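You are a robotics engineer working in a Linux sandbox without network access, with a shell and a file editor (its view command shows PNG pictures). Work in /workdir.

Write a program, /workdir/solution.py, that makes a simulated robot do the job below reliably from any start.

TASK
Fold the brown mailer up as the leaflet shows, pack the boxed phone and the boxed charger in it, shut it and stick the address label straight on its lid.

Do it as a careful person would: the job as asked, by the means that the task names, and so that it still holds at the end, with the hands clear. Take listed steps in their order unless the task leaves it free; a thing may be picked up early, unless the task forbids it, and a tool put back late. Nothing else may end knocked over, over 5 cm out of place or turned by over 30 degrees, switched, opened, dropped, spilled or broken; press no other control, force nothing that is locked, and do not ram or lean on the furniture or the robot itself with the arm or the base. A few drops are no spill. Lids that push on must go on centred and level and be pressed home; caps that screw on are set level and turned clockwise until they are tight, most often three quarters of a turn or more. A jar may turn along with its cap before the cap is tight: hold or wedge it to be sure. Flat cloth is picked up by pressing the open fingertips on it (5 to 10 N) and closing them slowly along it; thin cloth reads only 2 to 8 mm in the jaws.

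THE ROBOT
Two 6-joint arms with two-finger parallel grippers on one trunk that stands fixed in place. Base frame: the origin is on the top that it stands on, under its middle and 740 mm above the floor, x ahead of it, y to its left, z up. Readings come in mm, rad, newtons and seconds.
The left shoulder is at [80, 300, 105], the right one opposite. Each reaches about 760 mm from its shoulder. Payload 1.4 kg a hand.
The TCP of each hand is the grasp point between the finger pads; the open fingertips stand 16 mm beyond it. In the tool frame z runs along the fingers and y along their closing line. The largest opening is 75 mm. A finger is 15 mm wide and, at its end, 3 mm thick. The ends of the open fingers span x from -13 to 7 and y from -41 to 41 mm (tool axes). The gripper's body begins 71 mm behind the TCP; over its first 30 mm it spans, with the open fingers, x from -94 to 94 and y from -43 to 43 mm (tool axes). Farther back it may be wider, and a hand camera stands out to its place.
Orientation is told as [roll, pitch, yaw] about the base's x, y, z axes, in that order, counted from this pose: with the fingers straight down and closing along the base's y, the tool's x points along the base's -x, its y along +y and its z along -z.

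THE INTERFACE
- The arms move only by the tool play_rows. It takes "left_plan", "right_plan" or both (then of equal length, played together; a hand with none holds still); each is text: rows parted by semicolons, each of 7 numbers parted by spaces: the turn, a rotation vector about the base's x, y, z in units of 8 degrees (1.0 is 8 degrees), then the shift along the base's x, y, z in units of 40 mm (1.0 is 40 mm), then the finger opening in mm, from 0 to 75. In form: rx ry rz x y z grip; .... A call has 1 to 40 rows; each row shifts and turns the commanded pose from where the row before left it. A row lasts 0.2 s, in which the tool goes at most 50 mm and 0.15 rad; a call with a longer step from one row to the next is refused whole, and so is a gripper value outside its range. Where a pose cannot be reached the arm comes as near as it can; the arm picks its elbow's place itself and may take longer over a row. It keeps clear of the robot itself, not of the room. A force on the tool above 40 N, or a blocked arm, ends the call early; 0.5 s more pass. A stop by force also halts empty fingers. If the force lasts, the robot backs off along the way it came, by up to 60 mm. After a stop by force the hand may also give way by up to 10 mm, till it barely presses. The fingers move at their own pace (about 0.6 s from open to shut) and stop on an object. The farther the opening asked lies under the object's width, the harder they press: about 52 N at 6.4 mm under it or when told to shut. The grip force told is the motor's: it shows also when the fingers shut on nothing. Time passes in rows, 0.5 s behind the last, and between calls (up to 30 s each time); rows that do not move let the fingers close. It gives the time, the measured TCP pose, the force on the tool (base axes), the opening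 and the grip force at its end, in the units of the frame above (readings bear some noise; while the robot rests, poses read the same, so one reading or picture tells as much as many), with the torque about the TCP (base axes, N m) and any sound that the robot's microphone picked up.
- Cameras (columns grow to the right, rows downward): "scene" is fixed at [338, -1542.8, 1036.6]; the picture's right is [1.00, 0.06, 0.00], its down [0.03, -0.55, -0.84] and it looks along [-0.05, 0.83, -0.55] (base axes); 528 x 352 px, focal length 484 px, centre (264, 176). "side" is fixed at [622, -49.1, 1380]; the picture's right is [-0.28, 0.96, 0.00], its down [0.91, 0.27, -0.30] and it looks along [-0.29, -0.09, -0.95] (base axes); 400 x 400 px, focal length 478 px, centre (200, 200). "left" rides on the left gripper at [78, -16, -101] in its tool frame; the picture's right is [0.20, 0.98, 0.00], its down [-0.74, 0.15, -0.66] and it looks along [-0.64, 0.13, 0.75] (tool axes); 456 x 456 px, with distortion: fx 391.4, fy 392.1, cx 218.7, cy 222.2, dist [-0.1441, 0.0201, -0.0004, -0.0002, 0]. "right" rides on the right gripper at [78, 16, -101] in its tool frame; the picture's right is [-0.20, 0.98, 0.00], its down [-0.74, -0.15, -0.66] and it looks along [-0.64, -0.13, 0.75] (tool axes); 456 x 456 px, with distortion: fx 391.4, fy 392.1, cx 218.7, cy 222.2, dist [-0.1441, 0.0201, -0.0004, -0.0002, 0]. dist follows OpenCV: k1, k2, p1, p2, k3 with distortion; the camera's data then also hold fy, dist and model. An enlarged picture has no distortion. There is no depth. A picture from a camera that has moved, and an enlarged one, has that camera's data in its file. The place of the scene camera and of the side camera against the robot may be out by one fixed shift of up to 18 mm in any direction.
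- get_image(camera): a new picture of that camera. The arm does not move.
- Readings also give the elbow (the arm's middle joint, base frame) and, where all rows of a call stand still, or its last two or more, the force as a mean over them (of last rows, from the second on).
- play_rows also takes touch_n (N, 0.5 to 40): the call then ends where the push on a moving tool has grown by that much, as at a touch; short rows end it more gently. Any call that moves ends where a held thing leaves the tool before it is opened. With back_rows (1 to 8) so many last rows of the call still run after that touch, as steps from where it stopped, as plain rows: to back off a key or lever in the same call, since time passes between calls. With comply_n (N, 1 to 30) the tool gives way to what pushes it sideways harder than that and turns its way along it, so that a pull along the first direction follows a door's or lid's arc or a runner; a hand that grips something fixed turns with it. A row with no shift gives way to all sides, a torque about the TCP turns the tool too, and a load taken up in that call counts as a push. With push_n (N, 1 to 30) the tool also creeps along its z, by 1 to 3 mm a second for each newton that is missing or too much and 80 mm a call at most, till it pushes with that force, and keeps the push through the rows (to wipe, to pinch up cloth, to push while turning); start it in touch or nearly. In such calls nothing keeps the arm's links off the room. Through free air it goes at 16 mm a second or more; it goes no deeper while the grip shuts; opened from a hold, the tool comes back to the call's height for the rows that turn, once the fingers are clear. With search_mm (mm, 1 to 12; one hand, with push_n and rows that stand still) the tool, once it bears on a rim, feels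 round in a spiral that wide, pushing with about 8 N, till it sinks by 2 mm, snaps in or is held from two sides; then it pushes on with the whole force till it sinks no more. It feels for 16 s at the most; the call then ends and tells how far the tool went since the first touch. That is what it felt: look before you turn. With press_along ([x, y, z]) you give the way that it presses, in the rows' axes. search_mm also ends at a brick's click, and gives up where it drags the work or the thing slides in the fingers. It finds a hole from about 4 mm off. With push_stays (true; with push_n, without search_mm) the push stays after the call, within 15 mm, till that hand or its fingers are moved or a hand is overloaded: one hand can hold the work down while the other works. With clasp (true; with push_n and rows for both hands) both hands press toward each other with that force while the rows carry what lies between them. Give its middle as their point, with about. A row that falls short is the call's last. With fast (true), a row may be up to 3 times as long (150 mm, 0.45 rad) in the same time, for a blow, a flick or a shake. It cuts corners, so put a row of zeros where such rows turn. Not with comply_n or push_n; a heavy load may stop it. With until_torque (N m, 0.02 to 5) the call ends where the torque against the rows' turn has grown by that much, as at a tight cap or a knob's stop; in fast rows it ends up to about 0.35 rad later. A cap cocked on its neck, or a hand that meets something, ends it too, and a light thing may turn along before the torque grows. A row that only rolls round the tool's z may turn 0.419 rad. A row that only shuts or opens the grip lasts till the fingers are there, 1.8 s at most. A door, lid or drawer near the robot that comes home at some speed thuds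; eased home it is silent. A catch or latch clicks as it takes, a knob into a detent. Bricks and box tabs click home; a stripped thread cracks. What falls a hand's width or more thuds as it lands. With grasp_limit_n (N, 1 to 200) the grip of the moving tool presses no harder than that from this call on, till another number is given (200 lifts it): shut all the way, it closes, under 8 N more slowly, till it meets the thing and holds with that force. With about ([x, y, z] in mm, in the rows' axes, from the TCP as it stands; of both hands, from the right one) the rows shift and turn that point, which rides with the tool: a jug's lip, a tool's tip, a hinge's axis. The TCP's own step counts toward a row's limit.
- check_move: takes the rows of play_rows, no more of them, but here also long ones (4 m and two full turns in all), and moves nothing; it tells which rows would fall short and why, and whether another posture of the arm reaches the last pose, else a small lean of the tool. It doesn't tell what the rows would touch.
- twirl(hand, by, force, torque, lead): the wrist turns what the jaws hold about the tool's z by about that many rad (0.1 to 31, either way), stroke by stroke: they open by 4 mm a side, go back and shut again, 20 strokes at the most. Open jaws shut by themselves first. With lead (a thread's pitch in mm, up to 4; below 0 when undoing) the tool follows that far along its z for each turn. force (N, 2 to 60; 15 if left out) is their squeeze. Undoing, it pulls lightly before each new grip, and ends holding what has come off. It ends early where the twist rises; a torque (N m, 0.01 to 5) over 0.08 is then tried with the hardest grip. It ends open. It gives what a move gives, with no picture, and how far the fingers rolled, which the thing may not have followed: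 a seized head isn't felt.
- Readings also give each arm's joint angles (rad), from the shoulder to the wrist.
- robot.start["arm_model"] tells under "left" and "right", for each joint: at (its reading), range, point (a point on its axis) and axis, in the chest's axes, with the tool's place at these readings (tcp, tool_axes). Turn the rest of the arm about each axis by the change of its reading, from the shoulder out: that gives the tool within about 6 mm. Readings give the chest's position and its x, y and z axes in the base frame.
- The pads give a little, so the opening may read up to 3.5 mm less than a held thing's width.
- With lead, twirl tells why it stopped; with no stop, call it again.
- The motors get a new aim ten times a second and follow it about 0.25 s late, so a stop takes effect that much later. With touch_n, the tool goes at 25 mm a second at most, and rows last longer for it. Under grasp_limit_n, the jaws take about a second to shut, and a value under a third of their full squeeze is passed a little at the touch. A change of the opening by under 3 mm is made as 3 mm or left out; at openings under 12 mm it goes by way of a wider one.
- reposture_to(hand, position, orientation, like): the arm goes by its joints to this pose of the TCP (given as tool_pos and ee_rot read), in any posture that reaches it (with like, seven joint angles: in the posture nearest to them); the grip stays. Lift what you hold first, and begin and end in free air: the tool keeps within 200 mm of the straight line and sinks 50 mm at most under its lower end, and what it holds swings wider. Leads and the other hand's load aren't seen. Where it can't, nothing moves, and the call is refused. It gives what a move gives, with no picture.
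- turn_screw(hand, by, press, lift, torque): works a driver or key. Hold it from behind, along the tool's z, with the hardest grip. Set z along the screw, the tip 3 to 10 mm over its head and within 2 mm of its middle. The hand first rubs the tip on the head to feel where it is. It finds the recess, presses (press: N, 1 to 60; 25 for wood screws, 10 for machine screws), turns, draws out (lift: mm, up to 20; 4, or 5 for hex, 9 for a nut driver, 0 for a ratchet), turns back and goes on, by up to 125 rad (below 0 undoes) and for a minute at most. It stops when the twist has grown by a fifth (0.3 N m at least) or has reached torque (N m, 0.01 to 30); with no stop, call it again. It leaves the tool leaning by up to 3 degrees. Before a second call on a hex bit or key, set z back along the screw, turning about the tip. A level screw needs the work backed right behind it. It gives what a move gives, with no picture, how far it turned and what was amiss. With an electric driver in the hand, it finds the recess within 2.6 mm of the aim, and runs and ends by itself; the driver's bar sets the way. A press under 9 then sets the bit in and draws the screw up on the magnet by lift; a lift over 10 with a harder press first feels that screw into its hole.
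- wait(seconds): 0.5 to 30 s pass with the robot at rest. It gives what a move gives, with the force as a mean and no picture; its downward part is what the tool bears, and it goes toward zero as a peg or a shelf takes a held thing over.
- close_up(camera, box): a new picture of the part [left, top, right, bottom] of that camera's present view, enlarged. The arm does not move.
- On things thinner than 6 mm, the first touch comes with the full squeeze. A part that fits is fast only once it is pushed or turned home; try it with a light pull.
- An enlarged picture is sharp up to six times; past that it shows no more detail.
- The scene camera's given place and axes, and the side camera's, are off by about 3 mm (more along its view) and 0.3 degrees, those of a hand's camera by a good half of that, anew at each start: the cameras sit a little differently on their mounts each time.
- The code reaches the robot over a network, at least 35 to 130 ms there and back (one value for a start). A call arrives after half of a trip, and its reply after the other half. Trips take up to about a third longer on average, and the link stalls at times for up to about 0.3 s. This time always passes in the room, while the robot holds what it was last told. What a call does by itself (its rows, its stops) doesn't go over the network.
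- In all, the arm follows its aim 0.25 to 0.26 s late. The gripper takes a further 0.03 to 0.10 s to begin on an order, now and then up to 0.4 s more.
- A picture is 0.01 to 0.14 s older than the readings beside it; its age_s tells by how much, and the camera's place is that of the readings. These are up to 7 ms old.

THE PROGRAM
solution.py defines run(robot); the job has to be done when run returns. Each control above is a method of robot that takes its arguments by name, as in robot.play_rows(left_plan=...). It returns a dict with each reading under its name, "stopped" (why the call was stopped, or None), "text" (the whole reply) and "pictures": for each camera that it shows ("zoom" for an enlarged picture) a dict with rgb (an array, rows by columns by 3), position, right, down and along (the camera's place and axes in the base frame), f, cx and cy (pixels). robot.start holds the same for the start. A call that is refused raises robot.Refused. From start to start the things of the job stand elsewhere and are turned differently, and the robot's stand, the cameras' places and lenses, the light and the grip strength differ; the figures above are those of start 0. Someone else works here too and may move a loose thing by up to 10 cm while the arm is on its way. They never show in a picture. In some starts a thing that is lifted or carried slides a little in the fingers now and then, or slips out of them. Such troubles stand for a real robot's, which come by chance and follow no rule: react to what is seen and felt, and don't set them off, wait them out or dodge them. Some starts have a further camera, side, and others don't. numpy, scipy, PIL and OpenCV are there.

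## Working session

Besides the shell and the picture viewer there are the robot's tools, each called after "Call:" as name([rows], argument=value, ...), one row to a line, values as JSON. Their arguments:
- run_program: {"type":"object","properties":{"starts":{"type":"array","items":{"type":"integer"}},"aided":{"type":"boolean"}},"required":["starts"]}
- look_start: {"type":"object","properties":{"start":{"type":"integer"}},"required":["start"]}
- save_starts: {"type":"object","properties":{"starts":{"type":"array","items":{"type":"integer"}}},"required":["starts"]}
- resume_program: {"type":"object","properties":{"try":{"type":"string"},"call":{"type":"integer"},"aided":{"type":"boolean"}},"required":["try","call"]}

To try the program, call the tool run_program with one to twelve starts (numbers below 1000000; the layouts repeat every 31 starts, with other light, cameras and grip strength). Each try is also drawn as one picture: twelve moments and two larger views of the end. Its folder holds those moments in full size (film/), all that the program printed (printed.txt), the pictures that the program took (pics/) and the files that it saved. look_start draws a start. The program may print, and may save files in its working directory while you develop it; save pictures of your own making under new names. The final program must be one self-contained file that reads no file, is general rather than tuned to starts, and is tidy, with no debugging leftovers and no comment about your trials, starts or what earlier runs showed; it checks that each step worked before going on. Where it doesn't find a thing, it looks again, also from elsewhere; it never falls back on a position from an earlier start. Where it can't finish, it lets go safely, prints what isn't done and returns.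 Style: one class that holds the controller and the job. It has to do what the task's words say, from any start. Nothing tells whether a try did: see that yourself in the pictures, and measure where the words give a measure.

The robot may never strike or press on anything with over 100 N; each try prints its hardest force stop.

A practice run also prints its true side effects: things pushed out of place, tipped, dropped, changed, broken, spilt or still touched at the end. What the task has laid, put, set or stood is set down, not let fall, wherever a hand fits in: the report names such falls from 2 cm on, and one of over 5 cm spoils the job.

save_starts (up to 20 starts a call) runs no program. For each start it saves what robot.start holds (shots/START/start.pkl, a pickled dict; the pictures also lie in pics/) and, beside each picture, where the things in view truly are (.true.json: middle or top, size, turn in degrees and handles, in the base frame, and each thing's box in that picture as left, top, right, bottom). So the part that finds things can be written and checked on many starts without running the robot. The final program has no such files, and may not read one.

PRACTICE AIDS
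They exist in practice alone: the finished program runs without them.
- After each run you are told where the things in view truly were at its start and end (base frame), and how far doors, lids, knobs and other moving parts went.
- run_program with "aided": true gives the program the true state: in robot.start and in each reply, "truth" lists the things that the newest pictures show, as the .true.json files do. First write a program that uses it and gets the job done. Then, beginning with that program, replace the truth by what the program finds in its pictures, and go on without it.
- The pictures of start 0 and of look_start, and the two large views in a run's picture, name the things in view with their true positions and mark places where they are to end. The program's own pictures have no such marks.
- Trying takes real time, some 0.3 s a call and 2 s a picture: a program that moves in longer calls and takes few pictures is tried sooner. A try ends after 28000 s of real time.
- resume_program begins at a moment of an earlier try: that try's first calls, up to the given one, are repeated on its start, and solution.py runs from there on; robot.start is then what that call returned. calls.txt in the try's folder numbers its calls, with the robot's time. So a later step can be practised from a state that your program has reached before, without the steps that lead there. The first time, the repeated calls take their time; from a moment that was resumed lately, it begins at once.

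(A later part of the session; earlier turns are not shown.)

View /workdir/view/a.png

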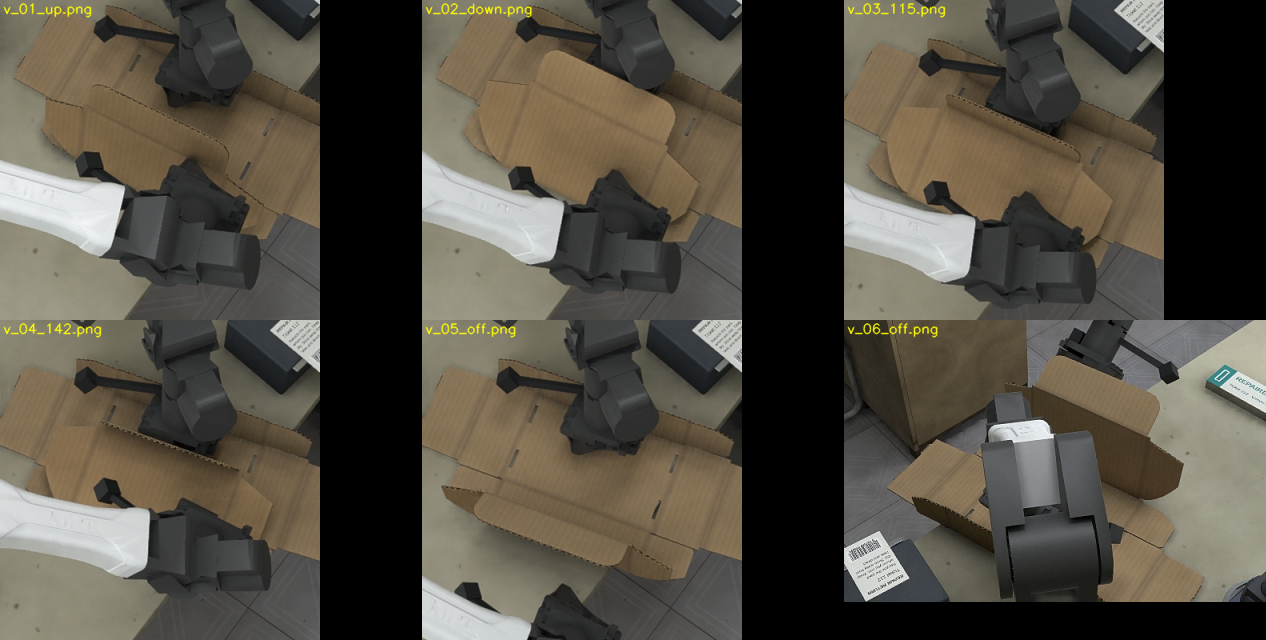

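```bash
cd /workdir && ls && wc -l src/*.py dev/*.py && cat src/a_head.py
```

```text
__pycache__
dev
mk.sh
old
pics
runs
shots
show.sh
solution.py
src
start0
tools
view
  181 src/a_head.py
  178 src/b_arm.py
  115 src/c_plan.py
   79 src/z_dev.py
    5 dev/blank.py
  102 dev/ctl.py
   28 dev/e1.py
   26 dev/e2.py
   20 dev/e3.py
   25 dev/e4.py
   21 dev/e5.py
   58 dev/fit1.py
   29 dev/h.py
   30 dev/help.py
   77 dev/kin.py
   25 dev/maps.py
    1 dev/model0.py
   11 dev/reach.py
   19 dev/rect.py
   17 dev/t1.py
   16 dev/t2.py
   14 dev/t3.py
   12 dev/v1.py
   22 dev/v2.py
   36 dev/v3.py
   36 dev/v3b.py
   18 dev/x1.py
   13 dev/x2.py
   16 dev/x3.py
 1230 total
"""Folds a roll-end mailer, packs a phone and a charger in it, shuts it and labels it.

Lengths are in mm and angles in degrees; joint angles alone are in radians. Poses are 4 x 4 matrices.
The mailer's frame has its origin under the middle of its floor, X toward the front wall and Z up.
"""
import cv2
import numpy as np
from scipy.ndimage import map_coordinates

HANDS = ('left', 'right')
OTHER = {'left': 'right', 'right': 'left'}
JOINTS = [0, 1, 3, 4, 5, 6]
TOOL_DOWN = np.diag([-1.0, 1.0, -1.0])
UP = np.array([0.0, 0.0, 1.0])
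TIP = np.array([-3.0, 0.0, 16.0])
SAG_PER_NM = np.array([0.0, 0.14, 0.14, 0.55, 0.55, 0.0])

# The hand as balls (x, y, z, radius) in the tool's frame: one shut finger, from its tip back, and the rest.
FINGER = np.array([(1, 2, 12, 4), (-2, 3, -2, 7), (0, 6, -18, 8), (-24, 5, -18, 6), (-2, 10, -36, 10),
                   (-24, 10, -36, 10), (-44, 8, -36, 8), (-6, 14, -58, 13), (-32, 14, -58, 13), (-58, 14, -60, 13),
                   (-84, 14, -64, 12)], float)
PALM = np.array([(x, y, -83, 13) for x in (-5, -44, -83) for y in (-31, 0, 31)]
                + [(-44, 0, z, 30) for z in (-115, -145, -175)] + [(-82, 0, -110, 16), (15, 0, -120, 8),
                                                                   (45, 0, -118, 10)], float)
HAND_CAMERA = (83.0, 16.0, -112.0, 18.0)

CARD = 3.0
# Each panel: parent, a point of its crease, the axis that folds it inward, and its outline in the flat blank.
PANELS = {
    'floor': (None, None, None, [(66.4, 108.2), (-66.4, 108.2), (-66.4, -108.2), (66.4, -108.2)]),
    'front': ('floor', (66.4, 0), (0, -1), [(66.4, -105), (129.3, -105), (129.3, 105), (66.4, 105)]),
    'back': ('floor', (-66.4, 0), (0, 1), [(-66.4, 105), (-129.3, 105), (-129.3, -105), (-66.4, -105)]),
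    'lid': ('back', (-129.3, 0), (0, 1), [(-129.3, 97), (-259, 97), (-259, -97), (-129.3, -97)]),
    'flap': ('lid', (-259, 0), (0, 1), [(-259, 92.5), (-296, 92.5), (-310, 86), (-315.7, 72),
                                        (-315.7, -72), (-310, -86), (-296, -92.5), (-259, -92.5)]),
}
for side in (1, -1):
    ear = [(69.3, 104.8), (127, 104.8), (125, 141.7), (111.3, 167), (69.3, 167)]
    for name, parent, crease, outline in (
            ('front ear', 'front', 104.8, ear),
            ('back ear', 'back', 104.8, [(-x, y) for x, y in ear[::-1]]),
            ('wing', 'lid', 96.4, [(-132.4, 96.4), (-134, 105), (-138, 114.6), (-146, 124), (-157, 133),
                                   (-186, 150.7), (-233, 150.7), (-252, 96.4)][::-1]),
            ('outer', 'floor', 108.2, [(67.9, 108.2), (67.9, 171.2), (-67.9, 171.2), (-67.9, 108.2)]),
            ('rim', ('outer', side), 171.2, [(63.6, 171.2), (63.6, 178), (-63.6, 178), (-63.6, 171.2)]),
            ('inner', ('rim', side), 178.0, [(63.6, 178), (60.7, 238.5), (-60.7, 238.5), (-63.6, 178)])):
        PANELS[name, side] = (parent, (0, side * crease), (side, 0), [(x, side * y) for x, y in outline][::side])


def vec(*values):
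    return np.array(values, float)


def norm(v):
    return float(np.linalg.norm(v))


def unit(v):
    return np.asarray(v, float) / norm(v)


def sin(degrees):
    return np.sin(np.radians(degrees))


def cos(degrees):
    return np.cos(np.radians(degrees))


def wrap(degrees, period=360.0):
    return (degrees + period / 2) % period - period / 2


def bearing(v):
    return float(np.degrees(np.arctan2(v[1], v[0])))


def rotation(vector):
    """The rotation matrix of a rotation vector in degrees."""
    return cv2.Rodrigues(np.radians(np.asarray(vector, float)))[0]


def rotation_vector(matrix):
    return np.degrees(cv2.Rodrigues(np.ascontiguousarray(matrix[:3, :3]))[0].ravel())


def pose(axes=None, place=(0, 0, 0)):
    matrix = np.eye(4)
    matrix[:3, 3] = place
    if axes is not None:
        matrix[:3, :3] = axes
    return matrix


def shift(*offset):
    return pose(None, np.ravel(offset))


def turn(vector, centre):
    """The motion that turns by a rotation vector about a point."""
    axes = rotation(vector)
    return pose(axes, centre - axes @ centre)


def flat_pose(x, y, yaw):
    return pose(rotation([0, 0, yaw]), (x, y, 0))


def yaw_of(matrix):
    return bearing(matrix[:2, 0])


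def inverse(matrix):
    return pose(matrix[:3, :3].T, -matrix[:3, :3].T @ matrix[:3, 3])


def apply(matrix, points):
    return np.asarray(points, float) @ matrix[:3, :3].T + matrix[:3, 3]


def nearest_axes(matrix):
    u, _, vt = np.linalg.svd(matrix)
    return u @ vt


def between(first, last, part):
    step = rotation_vector(last[:3, :3] @ first[:3, :3].T)
    return pose(rotation(step * part) @ first[:3, :3], first[:3, 3] + part * (last[:3, 3] - first[:3, 3]))


def tool_axes(camera, lean=0.0, roll=0.0):
    """Axes of a tool whose camera is at the given bearing.

    With lean the fingers point away from the camera's side, with roll they swing along their closing line.
    """
    return rotation([0, 0, camera + 180]) @ rotation([0, -lean, 0]) @ rotation([roll, 0, 0]) @ TOOL_DOWN


def tip_pose(axes, place, point=TIP):
    """The pose of the TCP that puts a point of the tool at a place."""
    return pose(axes, np.asarray(place, float) - axes @ np.asarray(point, float))


def panel_pose(name, folds):
    """The motion that takes a panel from the flat blank to its folded place."""
    parent, crease, axis, _ = PANELS[name]
    if parent is None:
        return np.eye(4)
    return panel_pose(parent, folds) @ turn(vec(*axis, 0) * folds.get(name, 0.0), vec(*crease, CARD / 2))


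def block(frame, low, high):
    """An obstacle: the pose of a cuboid's middle, and its half sizes."""
    low, high = np.asarray(low, float), np.asarray(high, float)
    return frame @ shift((low + high) / 2), (high - low) / 2


def gaps(balls, blocks):
    """The distance from each ball to the nearest block, below zero within it."""
    frames, halves = blocks
    local = np.einsum('bji,bkj->bki', frames[:, :3, :3], balls[None, :, :3] - frames[:, None, :3, 3])
    beyond = abs(local) - halves[:, None]
    distance = np.sqrt((np.maximum(beyond, 0) ** 2).sum(2)) + np.minimum(beyond.max(2), 0)
    return distance.min(0) - balls[:, 3]


def descend(cost, scales, steps=(1.0, 0.5, 0.25, 0.12), start=None):
    """A pattern search for the cheapest point; entries of scale zero stay as they are."""
    point = np.zeros(len(scales)) if start is None else np.array(start, float)
    best = cost(point)
    for step in steps:
        moves = [sign * step * row for row in np.diag(scales) if row.any() for sign in (1, -1)]
        improved = best > 1e-9
        while improved:
            improved = False
            for move in moves:
                value = cost(point + move)
                if value < best - 1e-6:
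                    point, best, improved = point + move, value, True
    return point, best
```

```bash
cd /workdir && cat src/b_arm.py src/c_plan.py
```

```text
class MailerJob:
    """The controller of both arms, what they see, and the job."""

    def __init__(self, robot):
        self.robot = robot
        self.reading = robot.start
        self.arms = {hand: self.arm_geometry(robot.start['arm_model'][hand]) for hand in HANDS}
        self.joint_offset = {hand: vec(0, -1.3, -0.4, -0.4, 0, 0) for hand in HANDS}
        self.grip = {hand: float(np.clip(robot.start[hand + '_gripper_width'], 0, 75)) for hand in HANDS}
        self.aim, self.sent = {}, {}
        self.anchor(*HANDS)
        self.box = np.eye(4)
        self.folds = {name: 0.0 for name in PANELS if name != 'floor'}
        self.edge = None
        self.things = {}
        self.random = np.random.default_rng(0)

    # ---------------------------------------------------------------- kinematics

    def arm_geometry(self, model):
        """The arm's axes and links in the posture nearest to the model's that points the tool straight down."""
        chest = vec(*self.reading['chest position'])
        arm = {'at': np.array(model['at'])[JOINTS], 'range': np.array(model['range'])[JOINTS],
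               'point': np.array(model['point'])[JOINTS] + chest,
               'axis': np.array([unit(model['axis'][j]) for j in JOINTS]),
               'tool': pose(nearest_axes(np.array(model['tool_axes']).T), model['tcp'] + chest)}
        home = vec(0, *arm['at'][1:3], np.pi - arm['at'][1:3].sum(), np.pi / 2, 0)
        links = self.links(arm, home)
        point = np.array([apply(link, p) for link, p in zip(links, arm['point'])])
        axis = np.array([link[:3, :3] @ a for link, a in zip(links, arm['axis'])])
        tool = links[-1] @ arm['tool']
        wrist = vec(point[5, 0], point[5, 1], point[4, 2])
        plane = [complex(p[0] - point[0, 0], p[2]) for p in (point[1], point[2], point[3], wrist)]
        return dict(arm, at=home, point=point, axis=axis, tool=tool, plane=plane, wrist=apply(inverse(tool), wrist))

    @staticmethod
    def links(arm, joints):
        motion, links = np.eye(4), []
        for axis, point, angle in zip(arm['axis'], arm['point'], np.degrees(joints - arm['at'])):
            motion = motion @ turn(axis * angle, point)
            links.append(motion)
        return links

    def forward(self, hand, joints):
        arm = self.arms[hand]
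        return self.links(arm, joints)[-1] @ arm['tool']

    def solve(self, hand, target):
        """The joint angles of a pose, and by how many degrees they stay within their ranges."""
        arm = self.arms[hand]
        wrist = apply(target, arm['wrist']) - vec(*arm['point'][0, :2], 0)
        heading = bearing(wrist)
        m = rotation([0, 0, -heading]) @ target[:3, :3] @ TOOL_DOWN
        pitch = np.arctan2(m[0, 2], m[2, 2])
        swing = -np.arcsin(np.clip(m[1, 2], -1, 1))
        spin = np.arctan2(m[1, 0], m[1, 1])
        shoulder, elbow, knuckle, centre = arm['plane']
        upper, fore = elbow - shoulder, knuckle - elbow
        span = complex(norm(wrist[:2]), wrist[2]) + (knuckle - centre) * np.exp(-1j * pitch) - shoulder
        cosine = (abs(span) ** 2 - abs(upper) ** 2 - abs(fore) ** 2) / (2 * abs(upper) * abs(fore))
        bend = np.angle(fore / upper) + np.arccos(np.clip(cosine, -1, 1))
        lift = -np.angle(span / (upper + fore * np.exp(-1j * bend)))
        sense = np.sign([arm['axis'][0, 2], 1, 1, 1, arm['axis'][4, 0], arm['axis'][5, 2]])
        joints = arm['at'] + sense * vec(np.radians(heading), lift, bend, pitch - lift - bend, swing, spin)
        room = np.degrees(min((joints - arm['range'][:, 0]).min(), (arm['range'][:, 1] - joints).min()))
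        return joints, min(room, 100 * (0.95 - cosine))

    def sag(self, hand, joints):
        """How far the arm's own weight bends each joint beyond its reading."""
        arm = self.arms[hand]
        links, point = self.links(arm, joints), arm['point']
        middles = ((point[1] + point[2]) / 2, (point[2] + point[3]) / 2 + [40, 0, 0], point[4],
                   point[5] + [0, 0, 20], point[5] + [-5, 0, -50])
        middles = np.array([apply(link, middle) for link, middle in zip(links[1:], middles)])
        weights = 9.81e-3 * vec(1.3, 0.9, 0.45, 0.35, 0.7)
        torque = np.zeros(6)
        for j in range(1, 6):
            axis = links[j][:3, :3] @ arm['axis'][j]
            lever = weights[j - 1:] @ (middles[j - 1:] - apply(links[j], point[j]))
            torque[j] = axis[1] * lever[0] - axis[0] * lever[1]
        return SAG_PER_NM * torque

    def joint_error(self, hand, joints):
        return np.radians(self.joint_offset[hand] + self.sag(hand, joints))

    # ---------------------------------------------------------------- readings

    def joints(self, hand):
        return np.array(self.reading[hand + '_joint angles'])[JOINTS]

    def read_pose(self, hand):
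        roll, pitch, yaw = np.degrees(self.reading[hand + '_ee_rot'])
        axes = rotation([0, 0, yaw]) @ rotation([0, pitch, 0]) @ rotation([roll, 0, 0]) @ TOOL_DOWN
        return pose(axes, self.reading[hand + '_tool_pos'])

    def tool(self, hand):
        """Where the TCP truly is: its reading, corrected for the joints' offsets and sag."""
        joints = self.joints(hand)
        true = self.forward(hand, joints + self.joint_error(hand, joints))
        return true @ inverse(self.forward(hand, joints)) @ self.read_pose(hand)

    def tip(self, hand):
        return apply(self.tool(hand), TIP)

    def force(self, hand):
        return np.array(self.reading.get(hand + '_mean force', self.reading[hand + '_wrist_force']))

    def opening(self, hand):
        return self.reading[hand + '_gripper_width']

    # ---------------------------------------------------------------- motion

    def anchor(self, *hands):
        """Count the next rows from where the hands have got to."""
        for hand in hands:
            self.aim[hand], self.sent[hand] = self.tool(hand), self.read_pose(hand)

    def command(self, hand, target):
        """The pose to ask for so that the TCP truly gets to the target."""
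        joints, _ = self.solve(hand, target)
        asked = self.forward(hand, joints - self.joint_error(hand, joints))
        return asked @ inverse(self.forward(hand, joints)) @ target

    def play(self, paths, grips=None, step=25.0, rest=0, **options):
        """Take the hands through their poses together. Returns whether the rows ran to their end."""
        self.grip.update(grips or {})
        paths = {hand: list(paths.get(hand) or [self.aim[hand]]) for hand in {*paths, *(grips or ())}}
        rows = {hand: [self.aim[hand]] for hand in paths}
        for k in range(max(map(len, paths.values()))):
            legs = {hand: (rows[hand][-1], path[min(k, len(path) - 1)]) for hand, path in paths.items()}
            count = max(max(norm(b[:3, 3] - a[:3, 3]) / step, norm(rotation_vector(b @ inverse(a))) / min(7, step))
                        for a, b in legs.values())
            count = max(1, int(np.ceil(count - 1e-6)))
            for hand, (a, b) in legs.items():
                rows[hand] += [between(a, b, (i + 1) / count) for i in range(count)]
        rows = {hand: poses[1:] + poses[-1:] * rest for hand, poses in rows.items()}
        for first in range(0, len(next(iter(rows.values()))), 40):
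            plans = {hand + '_plan': ';'.join(self.row(hand, target) for target in poses[first:first + 40])
                     for hand, poses in rows.items()}
            self.take(self.robot.play_rows(**plans, **options))
            if self.reading['stopped'] or 'out of reach' in self.reading['text']:
                self.anchor(*rows)
                return False
        return True

    def row(self, hand, target):
        last = self.sent[hand]
        if not np.allclose(target, self.aim[hand], atol=1e-6):
            self.sent[hand] = self.command(hand, target)
        self.aim[hand] = target
        numbers = [*rotation_vector(self.sent[hand] @ inverse(last)) / 8, *(self.sent[hand] - last)[:3, 3] / 40]
        return ' '.join(f'{number:.5f}' for number in numbers) + f' {self.grip[hand]:.1f}'

    def take(self, reply):
        self.reading = reply

    def move(self, hand, *path, grip=None, **options):
        return self.play({hand: path}, None if grip is None else {hand: grip}, **options)

    def nudge(self, hand, offset, **options):
        return self.move(hand, shift(offset) @ self.aim[hand], **options)

    def strain(self, hand, goal, most=30.0, within=3.0, tries=3, **options):
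        """Lead the command ahead of a loaded tool, by `most` mm at the most, until its tip is at the goal."""
        for _ in range(tries):
            miss = apply(goal, TIP) - self.tip(hand)
            if norm(miss) < within:
                return True
            lead = apply(self.aim[hand], TIP) - apply(goal, TIP) + miss
            if not self.move(hand, shift(lead * most / max(most, norm(lead))) @ goal, step=6, **options):
                return False
        return norm(apply(goal, TIP) - self.tip(hand)) < within

    def press(self, hand, force, along=(0, 0, -1)):
        """Bear on what lies just below the fingers, and keep bearing on it."""
        return self.move(hand, rest=9, push_n=force, press_along=list(along), push_stays=True)

    # ---------------------------------------------------------------- keeping clear

    def balls(self, hand, target, joints, opening):
        """The hand and its arm as balls; the first four are the ends of the fingers."""
        finger = FINGER + [0, opening / 2, 0, 0]
        fingers = np.stack([finger, finger * [1, -1, 1, 1]], 1).reshape(-1, 4)
        balls = np.vstack([fingers, PALM, vec(*HAND_CAMERA) * [1, 1 if hand == 'right' else -1, 1, 1]])
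        balls[:, :3] = apply(target, balls[:, :3])
        arm = self.arms[hand]
        lift, bend, pitch = np.exp(-1j * np.cumsum((joints - arm['at'])[1:4]))
        shoulder, elbow, knuckle, wrist = arm['plane']
        upper, fore = (elbow - shoulder) * lift, (knuckle - elbow) * bend
        spots = np.r_[shoulder + upper * np.linspace(0.4, 1, 4), shoulder + upper + fore * np.linspace(0.2, 1, 5),
                      shoulder + upper + fore + (wrist - knuckle + vec(0, 62)) * pitch]
        heading = joints[0] * arm['axis'][0, 2]
        links = np.c_[arm['point'][0, :2] + np.outer(spots.real, [np.cos(heading), np.sin(heading)]), spots.imag,
                      np.full(len(spots), 40.0)]
        return np.vstack([balls, links])

    def balls_now(self, hand):
        return self.balls(hand, self.tool(hand), self.joints(hand), self.opening(hand))

    def surroundings(self, box=None, folds=None, skip=()):
        """The table, the robot's pole, the things on the table and the mailer's panels, as blocks."""
        box, folds = self.box if box is None else box, {**self.folds, **(folds or {})}
        world = np.eye(4)
        blocks = [block(world, (-500, -1500, -60), (self.edge, 1500, 0)), block(world, (-50, -50, 0), (50, 50, 900)),
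                  block(world, (-500, -1500, 0), (-60, 1500, 500)), block(world, (-500, 620, 0), (1500, 900, 900))]
        blocks += [block(frame, size * [-0.5, -0.5, 0], size * [0.5, 0.5, 1])
                   for name, (frame, size) in self.things.items() if name not in skip]
        for name, (*_, outline) in PANELS.items():
            if name not in skip:
                low, high = np.min(outline, 0), np.max(outline, 0)
                high[0] -= 25 * (name[0] == 'wing')
                blocks.append(block(box @ panel_pose(name, folds), (*low, 0), (*high, CARD)))
        return np.array([frame for frame, _ in blocks]), np.array([half for _, half in blocks])

    def trouble(self, hand, target, blocks, opening=0.0, other=None, margin=6.0, tips=False):
        """Zero where the arm reaches a pose with room to spare, and the greater the less it does."""
        joints, room = self.solve(hand, target)
        balls = self.balls(hand, target, joints, opening)
        gap = gaps(balls[0 if tips else 4:], blocks)
        cost = max(0.0, 4 - room) ** 2 + (np.maximum(0, margin - gap) ** 2).sum() / 4
        if other is not None:
            apart = np.linalg.norm(balls[:, None, :3] - other[:, :3], axis=2) - balls[:, 3:] - other[:, 3]
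            cost += max(0.0, 30 - apart[22:, 22:].min(), 8 - apart.min()) ** 2 / 8
        return cost

    def reach(self, hand, place, axes, give, blocks, point=TIP, also=(), **limits):
        """The pose that puts a point of the tool at a place, turned from the wished axes no more than it must be.

        `give` holds the turns about the tool's axes that count as little; `also` are shifts to be reached as well.
        Returns the pose, its trouble, and how far it departs from the wish.
        """
        give = np.asarray(give, float)

        def posed(change):
            return tip_pose(axes @ rotation(change), place, point)

        def trouble(change):
            target = posed(change)
            return sum(self.trouble(hand, shift(offset) @ target, blocks, **limits) for offset in [(0, 0, 0), *also])

        def departure(change):
            return ((change / np.maximum(give, 1e-6)) ** 2).sum()

        change, _ = descend(lambda change: trouble(change) + departure(change), np.minimum(give, 20))
        return posed(change), trouble(change), departure(change)

    def route(self, hand, first, last, blocks, other, opening):
        """Poses through free air from one pose to another, along which every joint turns evenly."""
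        weight = vec(3, 3, 3, 2, 1.5, 1)

        def steps(a, b, size):
            count = int(np.degrees(norm((b - a) * weight)) / size) + 1
            return [a + (b - a) * (i + 1) / count for i in range(count)]

        def trouble(joints, margin):
            return self.trouble(hand, self.forward(hand, joints), blocks, opening, other, margin, tips=True)

        a, b = self.solve(hand, first)[0], self.solve(hand, last)[0]
        allowed = max(trouble(a, 10), trouble(b, 10)) + 1

        def excess(stops):
            return sum(max(0.0, trouble(q, 10) - allowed) for u, v in zip(stops, stops[1:]) for q in steps(u, v, 12))

        ways = [[a, b]]
        for height in (50, 110, 180):
            raised = [self.raised(hand, end, height) for end in (first, last)]
            ways += [[a, raised[0], b], [a, raised[1], b], [a, *raised, b]]
        ways += [[a, *raised + self.random.normal(0, 0.35, (2, 6)), b] for _ in range(40)]
        scored = []
        for way in ways:
            scored.append((excess(way), len(scored)))
            if scored[-1][0] == 0:
                break
        way = ways[min(scored)[1]]
        return [self.forward(hand, q) for u, v in zip(way, way[1:]) for q in steps(u, v, 18)][:-1] + [last]

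    def raised(self, hand, target, height):
        """The joint angles of a pose lifted by a height, with the wrist kept within its range."""
        limits = self.arms[hand]['range']
        return np.clip(self.solve(hand, shift(0, 0, height) @ target)[0], limits[:, 0] + 0.1, limits[:, 1] - 0.1)

    def travel(self, hand, goal, grip=None, skip=()):
        """Move a hand through free air and make up for what the arm falls short."""
        self.anchor(hand)
        opening = self.grip[hand] if grip is None else grip
        path = self.route(hand, self.aim[hand], goal, self.surroundings(skip=skip), self.balls_now(OTHER[hand]), opening)
        done = self.move(hand, *path, grip=grip, step=45)
        self.anchor(hand)
        if done and norm(self.tip(hand) - apply(goal, TIP)) > 2.5:
            done = self.move(hand, goal)
        return done
```

```bash
cd /workdir && cat src/z_dev.py dev/h.py dev/x1.py dev/x3.py mk.sh show.sh tools/dry.py
```

```text
import pickle, base64, traceback, zlib
np.set_printoptions(precision=1, suppress=True, linewidth=200)
SKIP=('left_','right_','time','chest','right joints','left joints','hardest press','stops so far')
OFF={13:([0.5,-0.9,-0.7,0.15,1.8,-0.7],[0.08,-1.68,0.1,-1.01,-0.57,2.53])}
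NAMES={'front wall':'front','back wall':'back','lid':'lid','tuck flap':'flap'}
for w,s_ in(('left',-1),('right',1)):
    NAMES.update({w+' front ear':('front ear',s_),w+' back ear':('back ear',s_),w+' outer wall':('outer',s_),w+' wall top':('rim',s_),w+' inner wall':('inner',s_)})
def short(k): return k if isinstance(k,str) else ''.join(w[0] for w in k[0].split())+'+-'[k[1]<0]
def proj(p,X):
    Y=(np.asarray(X,float)-p['position'])@np.array([p['right'],p['down'],p['along']]).T
    return np.array([p['f']*Y[0]/Y[2]+p['cx'],p['f']*Y[1]/Y[2]+p['cy']])
class Dev(MailerJob):
    def __init__(s,robot):
        s.f=open('log.txt','w'); s.rec=[]; s.n=0; s.truth={}; s.cams=dict(robot.start.get('pictures',{})); s.shown=0
        st=None
        if 'STATE' in globals():
            st=pickle.loads(zlib.decompress(base64.b64decode(STATE)))
            s.__dict__.update(st); s.robot=robot; s.reading=robot.start
        else: MailerJob.__init__(s,robot)
        s.note(robot.start)
    def log(s,*a): print(*a,file=s.f,flush=True)
    def note(s,r):
        for t in r.get('truth',[]) or []: s.truth[t['name'].replace('brown mailer ','')]=dict(t,at=r.get('time',s.reading['time']))
    def take(s,r):
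        s.n+=1; s.note(r); s.reading=r
        extra=[l for l in r['text'].split('\n') if not l.startswith(SKIP) and 'changed by as much' not in l and l.strip()]
        if extra: s.log('   >>',' | '.join(extra)[:230])
    def command(s,h,M):
        q,room=s.solve(h,M)
        if room<s.__dict__.get('_worst',0): s._worst=room; s._wq=(h,np.degrees(q).round())
        return MailerJob.command(s,h,M)
    def play(s,paths,grips=None,tag=None,**kw):
        s._worst=0; ok=MailerJob.play(s,paths,grips,**kw)
        if s._worst<0: s.log('   !! limit',round(s._worst,1),*s._wq)
        if tag: s.state(tag,{*paths,*(grips or ())})
        return ok
    def state(s,tag='',hands=HANDS):
        for h in hands:
            P=s.tool(h); C=s.aim[h]; R=s.box[:3,:3].T
            s.log(f"#{s.n} {s.reading['time']:.0f}s {tag} {h[0]} tip{apply(inverse(s.box),s.tip(h))} lag{R@(apply(C,TIP)-s.tip(h))} rl{norm(rotation_vector(C@inverse(P))):.0f} F{R@s.force(h)} w{s.opening(h)}")
    def keep(s,p,cam,name):
        s.rec.append(dict(cam=cam,name=name,pic=p,n=s.n,r={k:v for k,v in s.reading.items() if k not in('pictures','text','truth')},truth=dict(s.truth),box=s.box.copy(),folds=dict(s.folds)))
        if name: s.shown+=1; cv2.imwrite(f'v_{s.shown:02d}_{name}.png',p['rgb'][:,:,::-1])
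    def pic(s,cam,name=None):
        r=s.robot.get_image(camera=cam); s.n+=1; s.note(r); p=s.cams[cam]=r['pictures'][cam]; s.keep(p,cam,name); return p
    def zoom(s,cam,c,rad,name=None):
        p=s.cams[cam]; H,W=p['rgb'].shape[:2]
        u,v=proj(p,c); w=min(H/2,p['f']*rad/norm(np.array(c)-p['position'])); wx=w*W/H
        u=np.clip(u,wx,W-wx); v=np.clip(v,w,H-w)
        r=s.robot.close_up(camera=cam,box=[int(max(0,u-wx)),int(max(0,v-w)),int(min(W,u+wx)),int(min(H,v+w))]); s.n+=1; s.note(r)
        z=r['pictures']['zoom']; s.keep(z,cam+'_zoom',name); return z
    def true_box(s):
        m=s.truth['brown mailer']; y=yaw_of(s.box)
        return flat_pose(m['centre'][0],m['centre'][1],y+wrap(m['yaw']-90-y,180))
    def angles(s,tag=''):
        m=s.truth['brown mailer']; now=max(t['at'] for t in s.truth.values())
        for k,t in s.truth.items():
            if 'now' in t and k not in NAMES:
                NAMES[k]=('wing',-1 if 'left' in k else 1) if 'left' in k or 'right' in k else 'flap'
        s.log(f'  T#{s.n}',tag,np.array(m['centre']),round(yaw_of(s.true_box())),m['tilt'],' '.join(f"{short(NAMES[k])}={t['now']:.0f}{'?' if t['at']<now-1 else ''}" for k,t in sorted(s.truth.items()) if 'now' in t and abs(t['now'] or 0)>1))
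    def see(s,name,cam='side',rad=230,c=(0,0,40),show=True):
        s.zoom(cam,apply(s.box,c),rad,name if show else None); s.angles(name)
    def sync(s,**guess):
        if getattr(s.robot,'dry',0) and s.reading['time']>0: return
        s.box=s.true_box()
        for k,t in s.truth.items():
            if 'now' in t and k in NAMES: s.folds[NAMES[k]]=t['now']
    def mark(s,name):
        s.take(s.robot.wait(seconds=0.5))
        st={k:v for k,v in s.__dict__.items() if k not in('robot','f','rec','reading','shown')}
        st['cams']={k:dict(v,rgb=np.zeros(v['rgb'].shape,np.uint8)) for k,v in s.cams.items()}
        open(f'mark_{name}.txt','w').write(f'{s.n}\n'+base64.b64encode(zlib.compress(pickle.dumps(st))).decode())
        s.log('MARK',name,s.n)
def run(robot):
    c=Dev(robot)
    try: exp(c)
    except Exception: c.log(traceback.format_exc())
    finally: pickle.dump(c.rec,open('rec.pkl','wb'))
def setup(c,k=13,edge=398):
    if k in OFF: c.joint_offset={'left':np.array(OFF[k][0]),'right':np.array(OFF[k][1])}
    c.anchor(*HANDS); c.sync(); c.edge=edge
    for n,m in(('feeder','label feeder'),('phone','boxed phone'),('charger','boxed charger')):
        if m in c.truth: t=c.truth[m]; c.things[n]=(flat_pose(*t['centre'][:2],t['yaw']),np.array(t['size']))
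def up(P,z): return shift(0,0,z)@P
def plan(c,h,stops,opening=0,point=TIP,tag='',skip=(),other=True,**kw):
    "stops: (place in box frame, axes in box frame, give, folds)"
    out=[]; info=[]
    for p,R,give,folds in stops:
        P,t,d=c.reach(h,apply(c.box,p),c.box[:3,:3]@R,give,c.surroundings(folds=folds,skip=skip),point,opening=opening,other=c.balls_now(OTHER[h]) if other else None,**kw)
        out.append(P); info.append(f'{t:.0f}/{d:.1f}')
    c.log('  plan',tag,h[0],' '.join(info)); return out
def hold(c,h,p,R,force=20,grip=50,give=(10,15,30),other=False):
    P,=plan(c,h,[([*p,CARD+4],R,give,{})],grip,tag='hold',also=[(0,0,25)],other=other)
    c.travel(h,up(P,25),grip); c.move(h,P); c.move(h,rest=9,push_n=force,press_along=[0,0,-1],push_stays=True,tag='hold')
def rise(c,h,z=30,grip=None):
    c.anchor(h); c.nudge(h,[0,0,z],step=12,grip=grip); c.anchor(h)
def away(c,h):
    s=1 if h=='left' else -1
    c.travel(h,tip_pose(tool_axes(180,20),[330,s*330,170]))
def grab_wall(c,h,Y,side,lean=10,depth=28):
    a=c.folds['front']
    P,=plan(c,h,[([66.4+(63-depth)*cos(a),Y,64.5-depth],tool_axes(90*side,lean),(0,20,0),{})],40,tag='grab',skip=['front'],also=[(0,0,45)])
    c.travel(h,up(P,45),40); c.move(h,P,step=10); c.move(h,grip=0,tag='grabbed')
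def carry(c,h,boxes,lift=7,side=1,lean=10):
    G=inverse(c.box)@c.aim[h]; W=[]
    for B in boxes: W.append(up(B@G,lift))
    c.move(h,up(c.aim[h],lift),step=5); c.move(h,*W,step=10); c.move(h,boxes[-1]@G,step=4,tag='carried'); c.box=boxes[-1]
def exp(c):
    setup(c)
    R=tool_axes(110,15); P=c.box@tip_pose(R,[-20,0,7])
    c.travel('left',up(P,25),60); c.move('left',P)
    c.move('left',rest=5,push_n=5); c.nudge('left',[68,0,0],step=4,rest=2,push_n=5,tag='drag'); rise(c,'left',25)
    c.see('drag',show=False); c.sync()
    hold(c,'left',(-30,45),tool_axes(110,30),25,60)
    Y=-45; g=(10,10,10)
    arc=lambda a,r:vec(66.4+r*cos(a),Y,r*sin(a))
    H=tool_axes(180,-35,45)
    W=plan(c,'right',[([160,Y,30],H,g,{}),([150,Y,-15],H,g,{}),([116,Y,-15],H,g,{})]+[(arc(a,48)+[-14*sin(a),0,0],tool_axes(180,-35+a*0.3,45-a*0.1),g,{}) for a in (0,20,40,60,80,100,120)]+[(arc(a,45)+3*vec(sin(a),0,-cos(a)),tool_axes(180,5,30),g,{}) for a in(135,150,165,175)],point=(6,0,16),skip=['front',('front ear',1),('front ear',-1)])
    c.travel('right',W[0],0); c.move('right',*W[1:3],step=8,tag='in'); c.see('in')
    c.move('right',*W[3:7],step=6,tag='60'); c.see('60')
    c.move('right',*W[7:10],step=6,tag='120'); c.see('120')
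    for a,P in zip((135,150,165,175),W[10:]):
        c.strain('right',P); c.state(str(a),['right']); c.see(str(a))
    rise(c,'right',30); c.nudge('right',[70,0,40],step=10); c.see('off')
    rise(c,'left',40); c.see('off',show=False); c.sync(); c.mark('front')
def exp(c):
    rise(c,'left',2); carry(c,'left',[flat_pose(313,100,100)],lift=5)
    c.move('left',grip=30); rise(c,'left',45); c.see('turned',rad=330,show=False); c.sync()
    hold(c,'left',(5,20),tool_axes(90,10,-15),25,0)
    g=(10,10,10); H=tool_axes(90,0,50); Y=-55
    arc=lambda a,r:vec(-66.4-r*cos(a),Y,r*sin(a))
    W=plan(c,'right',[([-345,Y,25],H,g,{}),([-340,Y,-20],H,g,{}),([-292,Y,-20],H,g,{})]+[(arc(a,r),H,g,{}) for a,r in((0,222),(15,218),(30,205),(45,185),(60,165),(78,140),(76,90),(72,48))]+[(arc(a,46)+[8,0,0],H,g,{}) for a in(85,100,115)]+[(arc(a,46)+3*vec(-sin(a),0,-cos(a)),tool_axes(90,0,40),g,{}) for a in(125,135,142)],skip=['back','lid','flap',('wing',1),('wing',-1),('back ear',1),('back ear',-1)])
    c.travel('right',W[0],0); c.move('right',*W[1:3],step=8,tag='in')
    c.move('right',*W[3:9],step=10,tag='up'); c.see('up',c=(-100,0,100),rad=200)
    c.move('right',*W[9:11],step=10,tag='down'); c.see('down',c=(-100,0,100),rad=200)
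    c.move('right',*W[11:14],step=6,tag='115'); c.see('115',c=(-50,0,100),rad=200)
    if c.truth['brown mailer']['tilt']>5: return
    for a,P in zip((125,135,142),W[14:]):
        c.strain('right',P,most=20); c.state(str(a)); c.see(str(a),c=(-50,0,100),rad=200,show=a==142)
    c.move('right',W[12],W[10],c.box@shift(-90,0,10)@inverse(c.box)@W[10],step=10); c.see('off',c=(-50,0,100),rad=200); c.see('off','scene',c=(-50,0,100),rad=200)
    c.sync(); c.mark('back')
#!/bin/bash
# mk.sh experiment.py [mark file]
cd /workdir; cat src/[a-y]_*.py src/z_dev.py dev/h.py $1 > solution.py
if [ -n "$2" ]; then echo "STATE='$(tail -1 $2)'" >> solution.py; echo "resume $(dirname $2) call $(head -1 $2)"; fi
python3 -m py_compile solution.py
#!/bin/bash
# show.sh [cols] [scale] : log and named pictures of the latest run
cd /workdir; d=$(ls -d runs/* | tail -1); cut -c1-260 $d/log.txt
ls $d/v_*.png >/dev/null 2>&1 && python3 tools/mont.py view/a.png ${1:-4} ${2:-0.8} $d/v_*.png
# dry run of solution.py on a perfect, contact-free robot: python3 tools/dry.py START
import sys,os,pickle,json,numpy as np
k=int(sys.argv[1]); G={}; os.makedirs('/tmp/dry',exist_ok=True); os.chdir('/tmp/dry'); exec(open('/workdir/solution.py').read(),G)
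from scipy.spatial.transform import Rotation as Rot
class Robot:
    dry=1
    class Refused(Exception): pass
    def __init__(s):
        s.start=pickle.load(open(f'/workdir/shots/{k}/start.pkl','rb')); th={}
        for c in ['scene','side','left','right']:
            for t in json.load(open(f'/workdir/shots/{k}/pics/000_{c}.true.json'))['things']: th[t['name']]=t
        s.j=G['MailerJob'](s); s.P={h:s.j.read_pose(h) for h in G['HANDS']}; s.r=dict(s.start,text='')
        if 'STATE' in G:
            st=pickle.loads(G['zlib'].decompress(G['base64'].b64decode(G['STATE']))); s.P=dict(st['sent']); s.upd(); s.r['time']=1; s.start=dict(s.r)
        else: s.start['truth']=list(th.values())
    def upd(s):
        for h,P in s.P.items():
            q=s.j.solve(h,P)[0]; s.r[h+'_joint angles']=np.insert(q,2,0); s.r[h+'_tool_pos']=P[:3,3].copy(); s.r[h+'_ee_rot']=Rot.from_matrix(P[:3,:3]@G['TOOL_DOWN']).as_euler('xyz')
    def play_rows(s,left_plan=None,right_plan=None,**kw):
        s.r=dict(s.r)
        for h,p in(('left',left_plan),('right',right_plan)):
            for row in (p.split(';') if p else []):
                v=np.array(row.split(),float); assert np.linalg.norm(v[:3])*8<8.6 and np.linalg.norm(v[3:6])<1.25,row
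                s.P[h]=G['pose'](G['rotation'](v[:3]*8)@s.P[h][:3,:3],s.P[h][:3,3]+v[3:6]*40); s.r[h+'_gripper_width']=v[6]
        s.r['time']+=0.5+0.2*len((left_plan or right_plan).split(';')); s.upd(); return s.r
    def wait(s,seconds): return s.r
    def close_up(s,camera,box): return dict(s.r,pictures={'zoom':dict(rgb=np.zeros((9,9,3),np.uint8))})
    def get_image(s,camera): return dict(s.r,pictures={camera:dict(rgb=np.zeros((9,9,3),np.uint8))})
G['run'](Robot())
print(''.join(l for l in open('log.txt') if not l.startswith(('#','  T#','MARK'))))
```

```bash
cd /workdir && ls start0 start0/pics pics view runs | head -120; ls shots/13 shots/13/pics
```

```text
pics:

runs:
003_start14
004_start4
005_start0
006_start13
007_start13
008_start13
009_start13
010_start13
011_start13
012_start28
014_start13
015_start13
016_start13
017_start13
018_start13
019_start13
020_start13

start0:
pics

start0/pics:
000_left.json
000_left.png
000_right.json
000_right.png
000_scene.json
000_scene.png
000_side.json
000_side.png

view:
a.png
cal13.pkl
rect_raw.png
shots/13:
pics
start.pkl

shots/13/pics:
000_left.json
000_left.png
000_left.true.json
000_right.json
000_right.png
000_right.true.json
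000_scene.json
000_scene.png
000_scene.true.json
000_side.json
000_side.png
000_side.true.json
```

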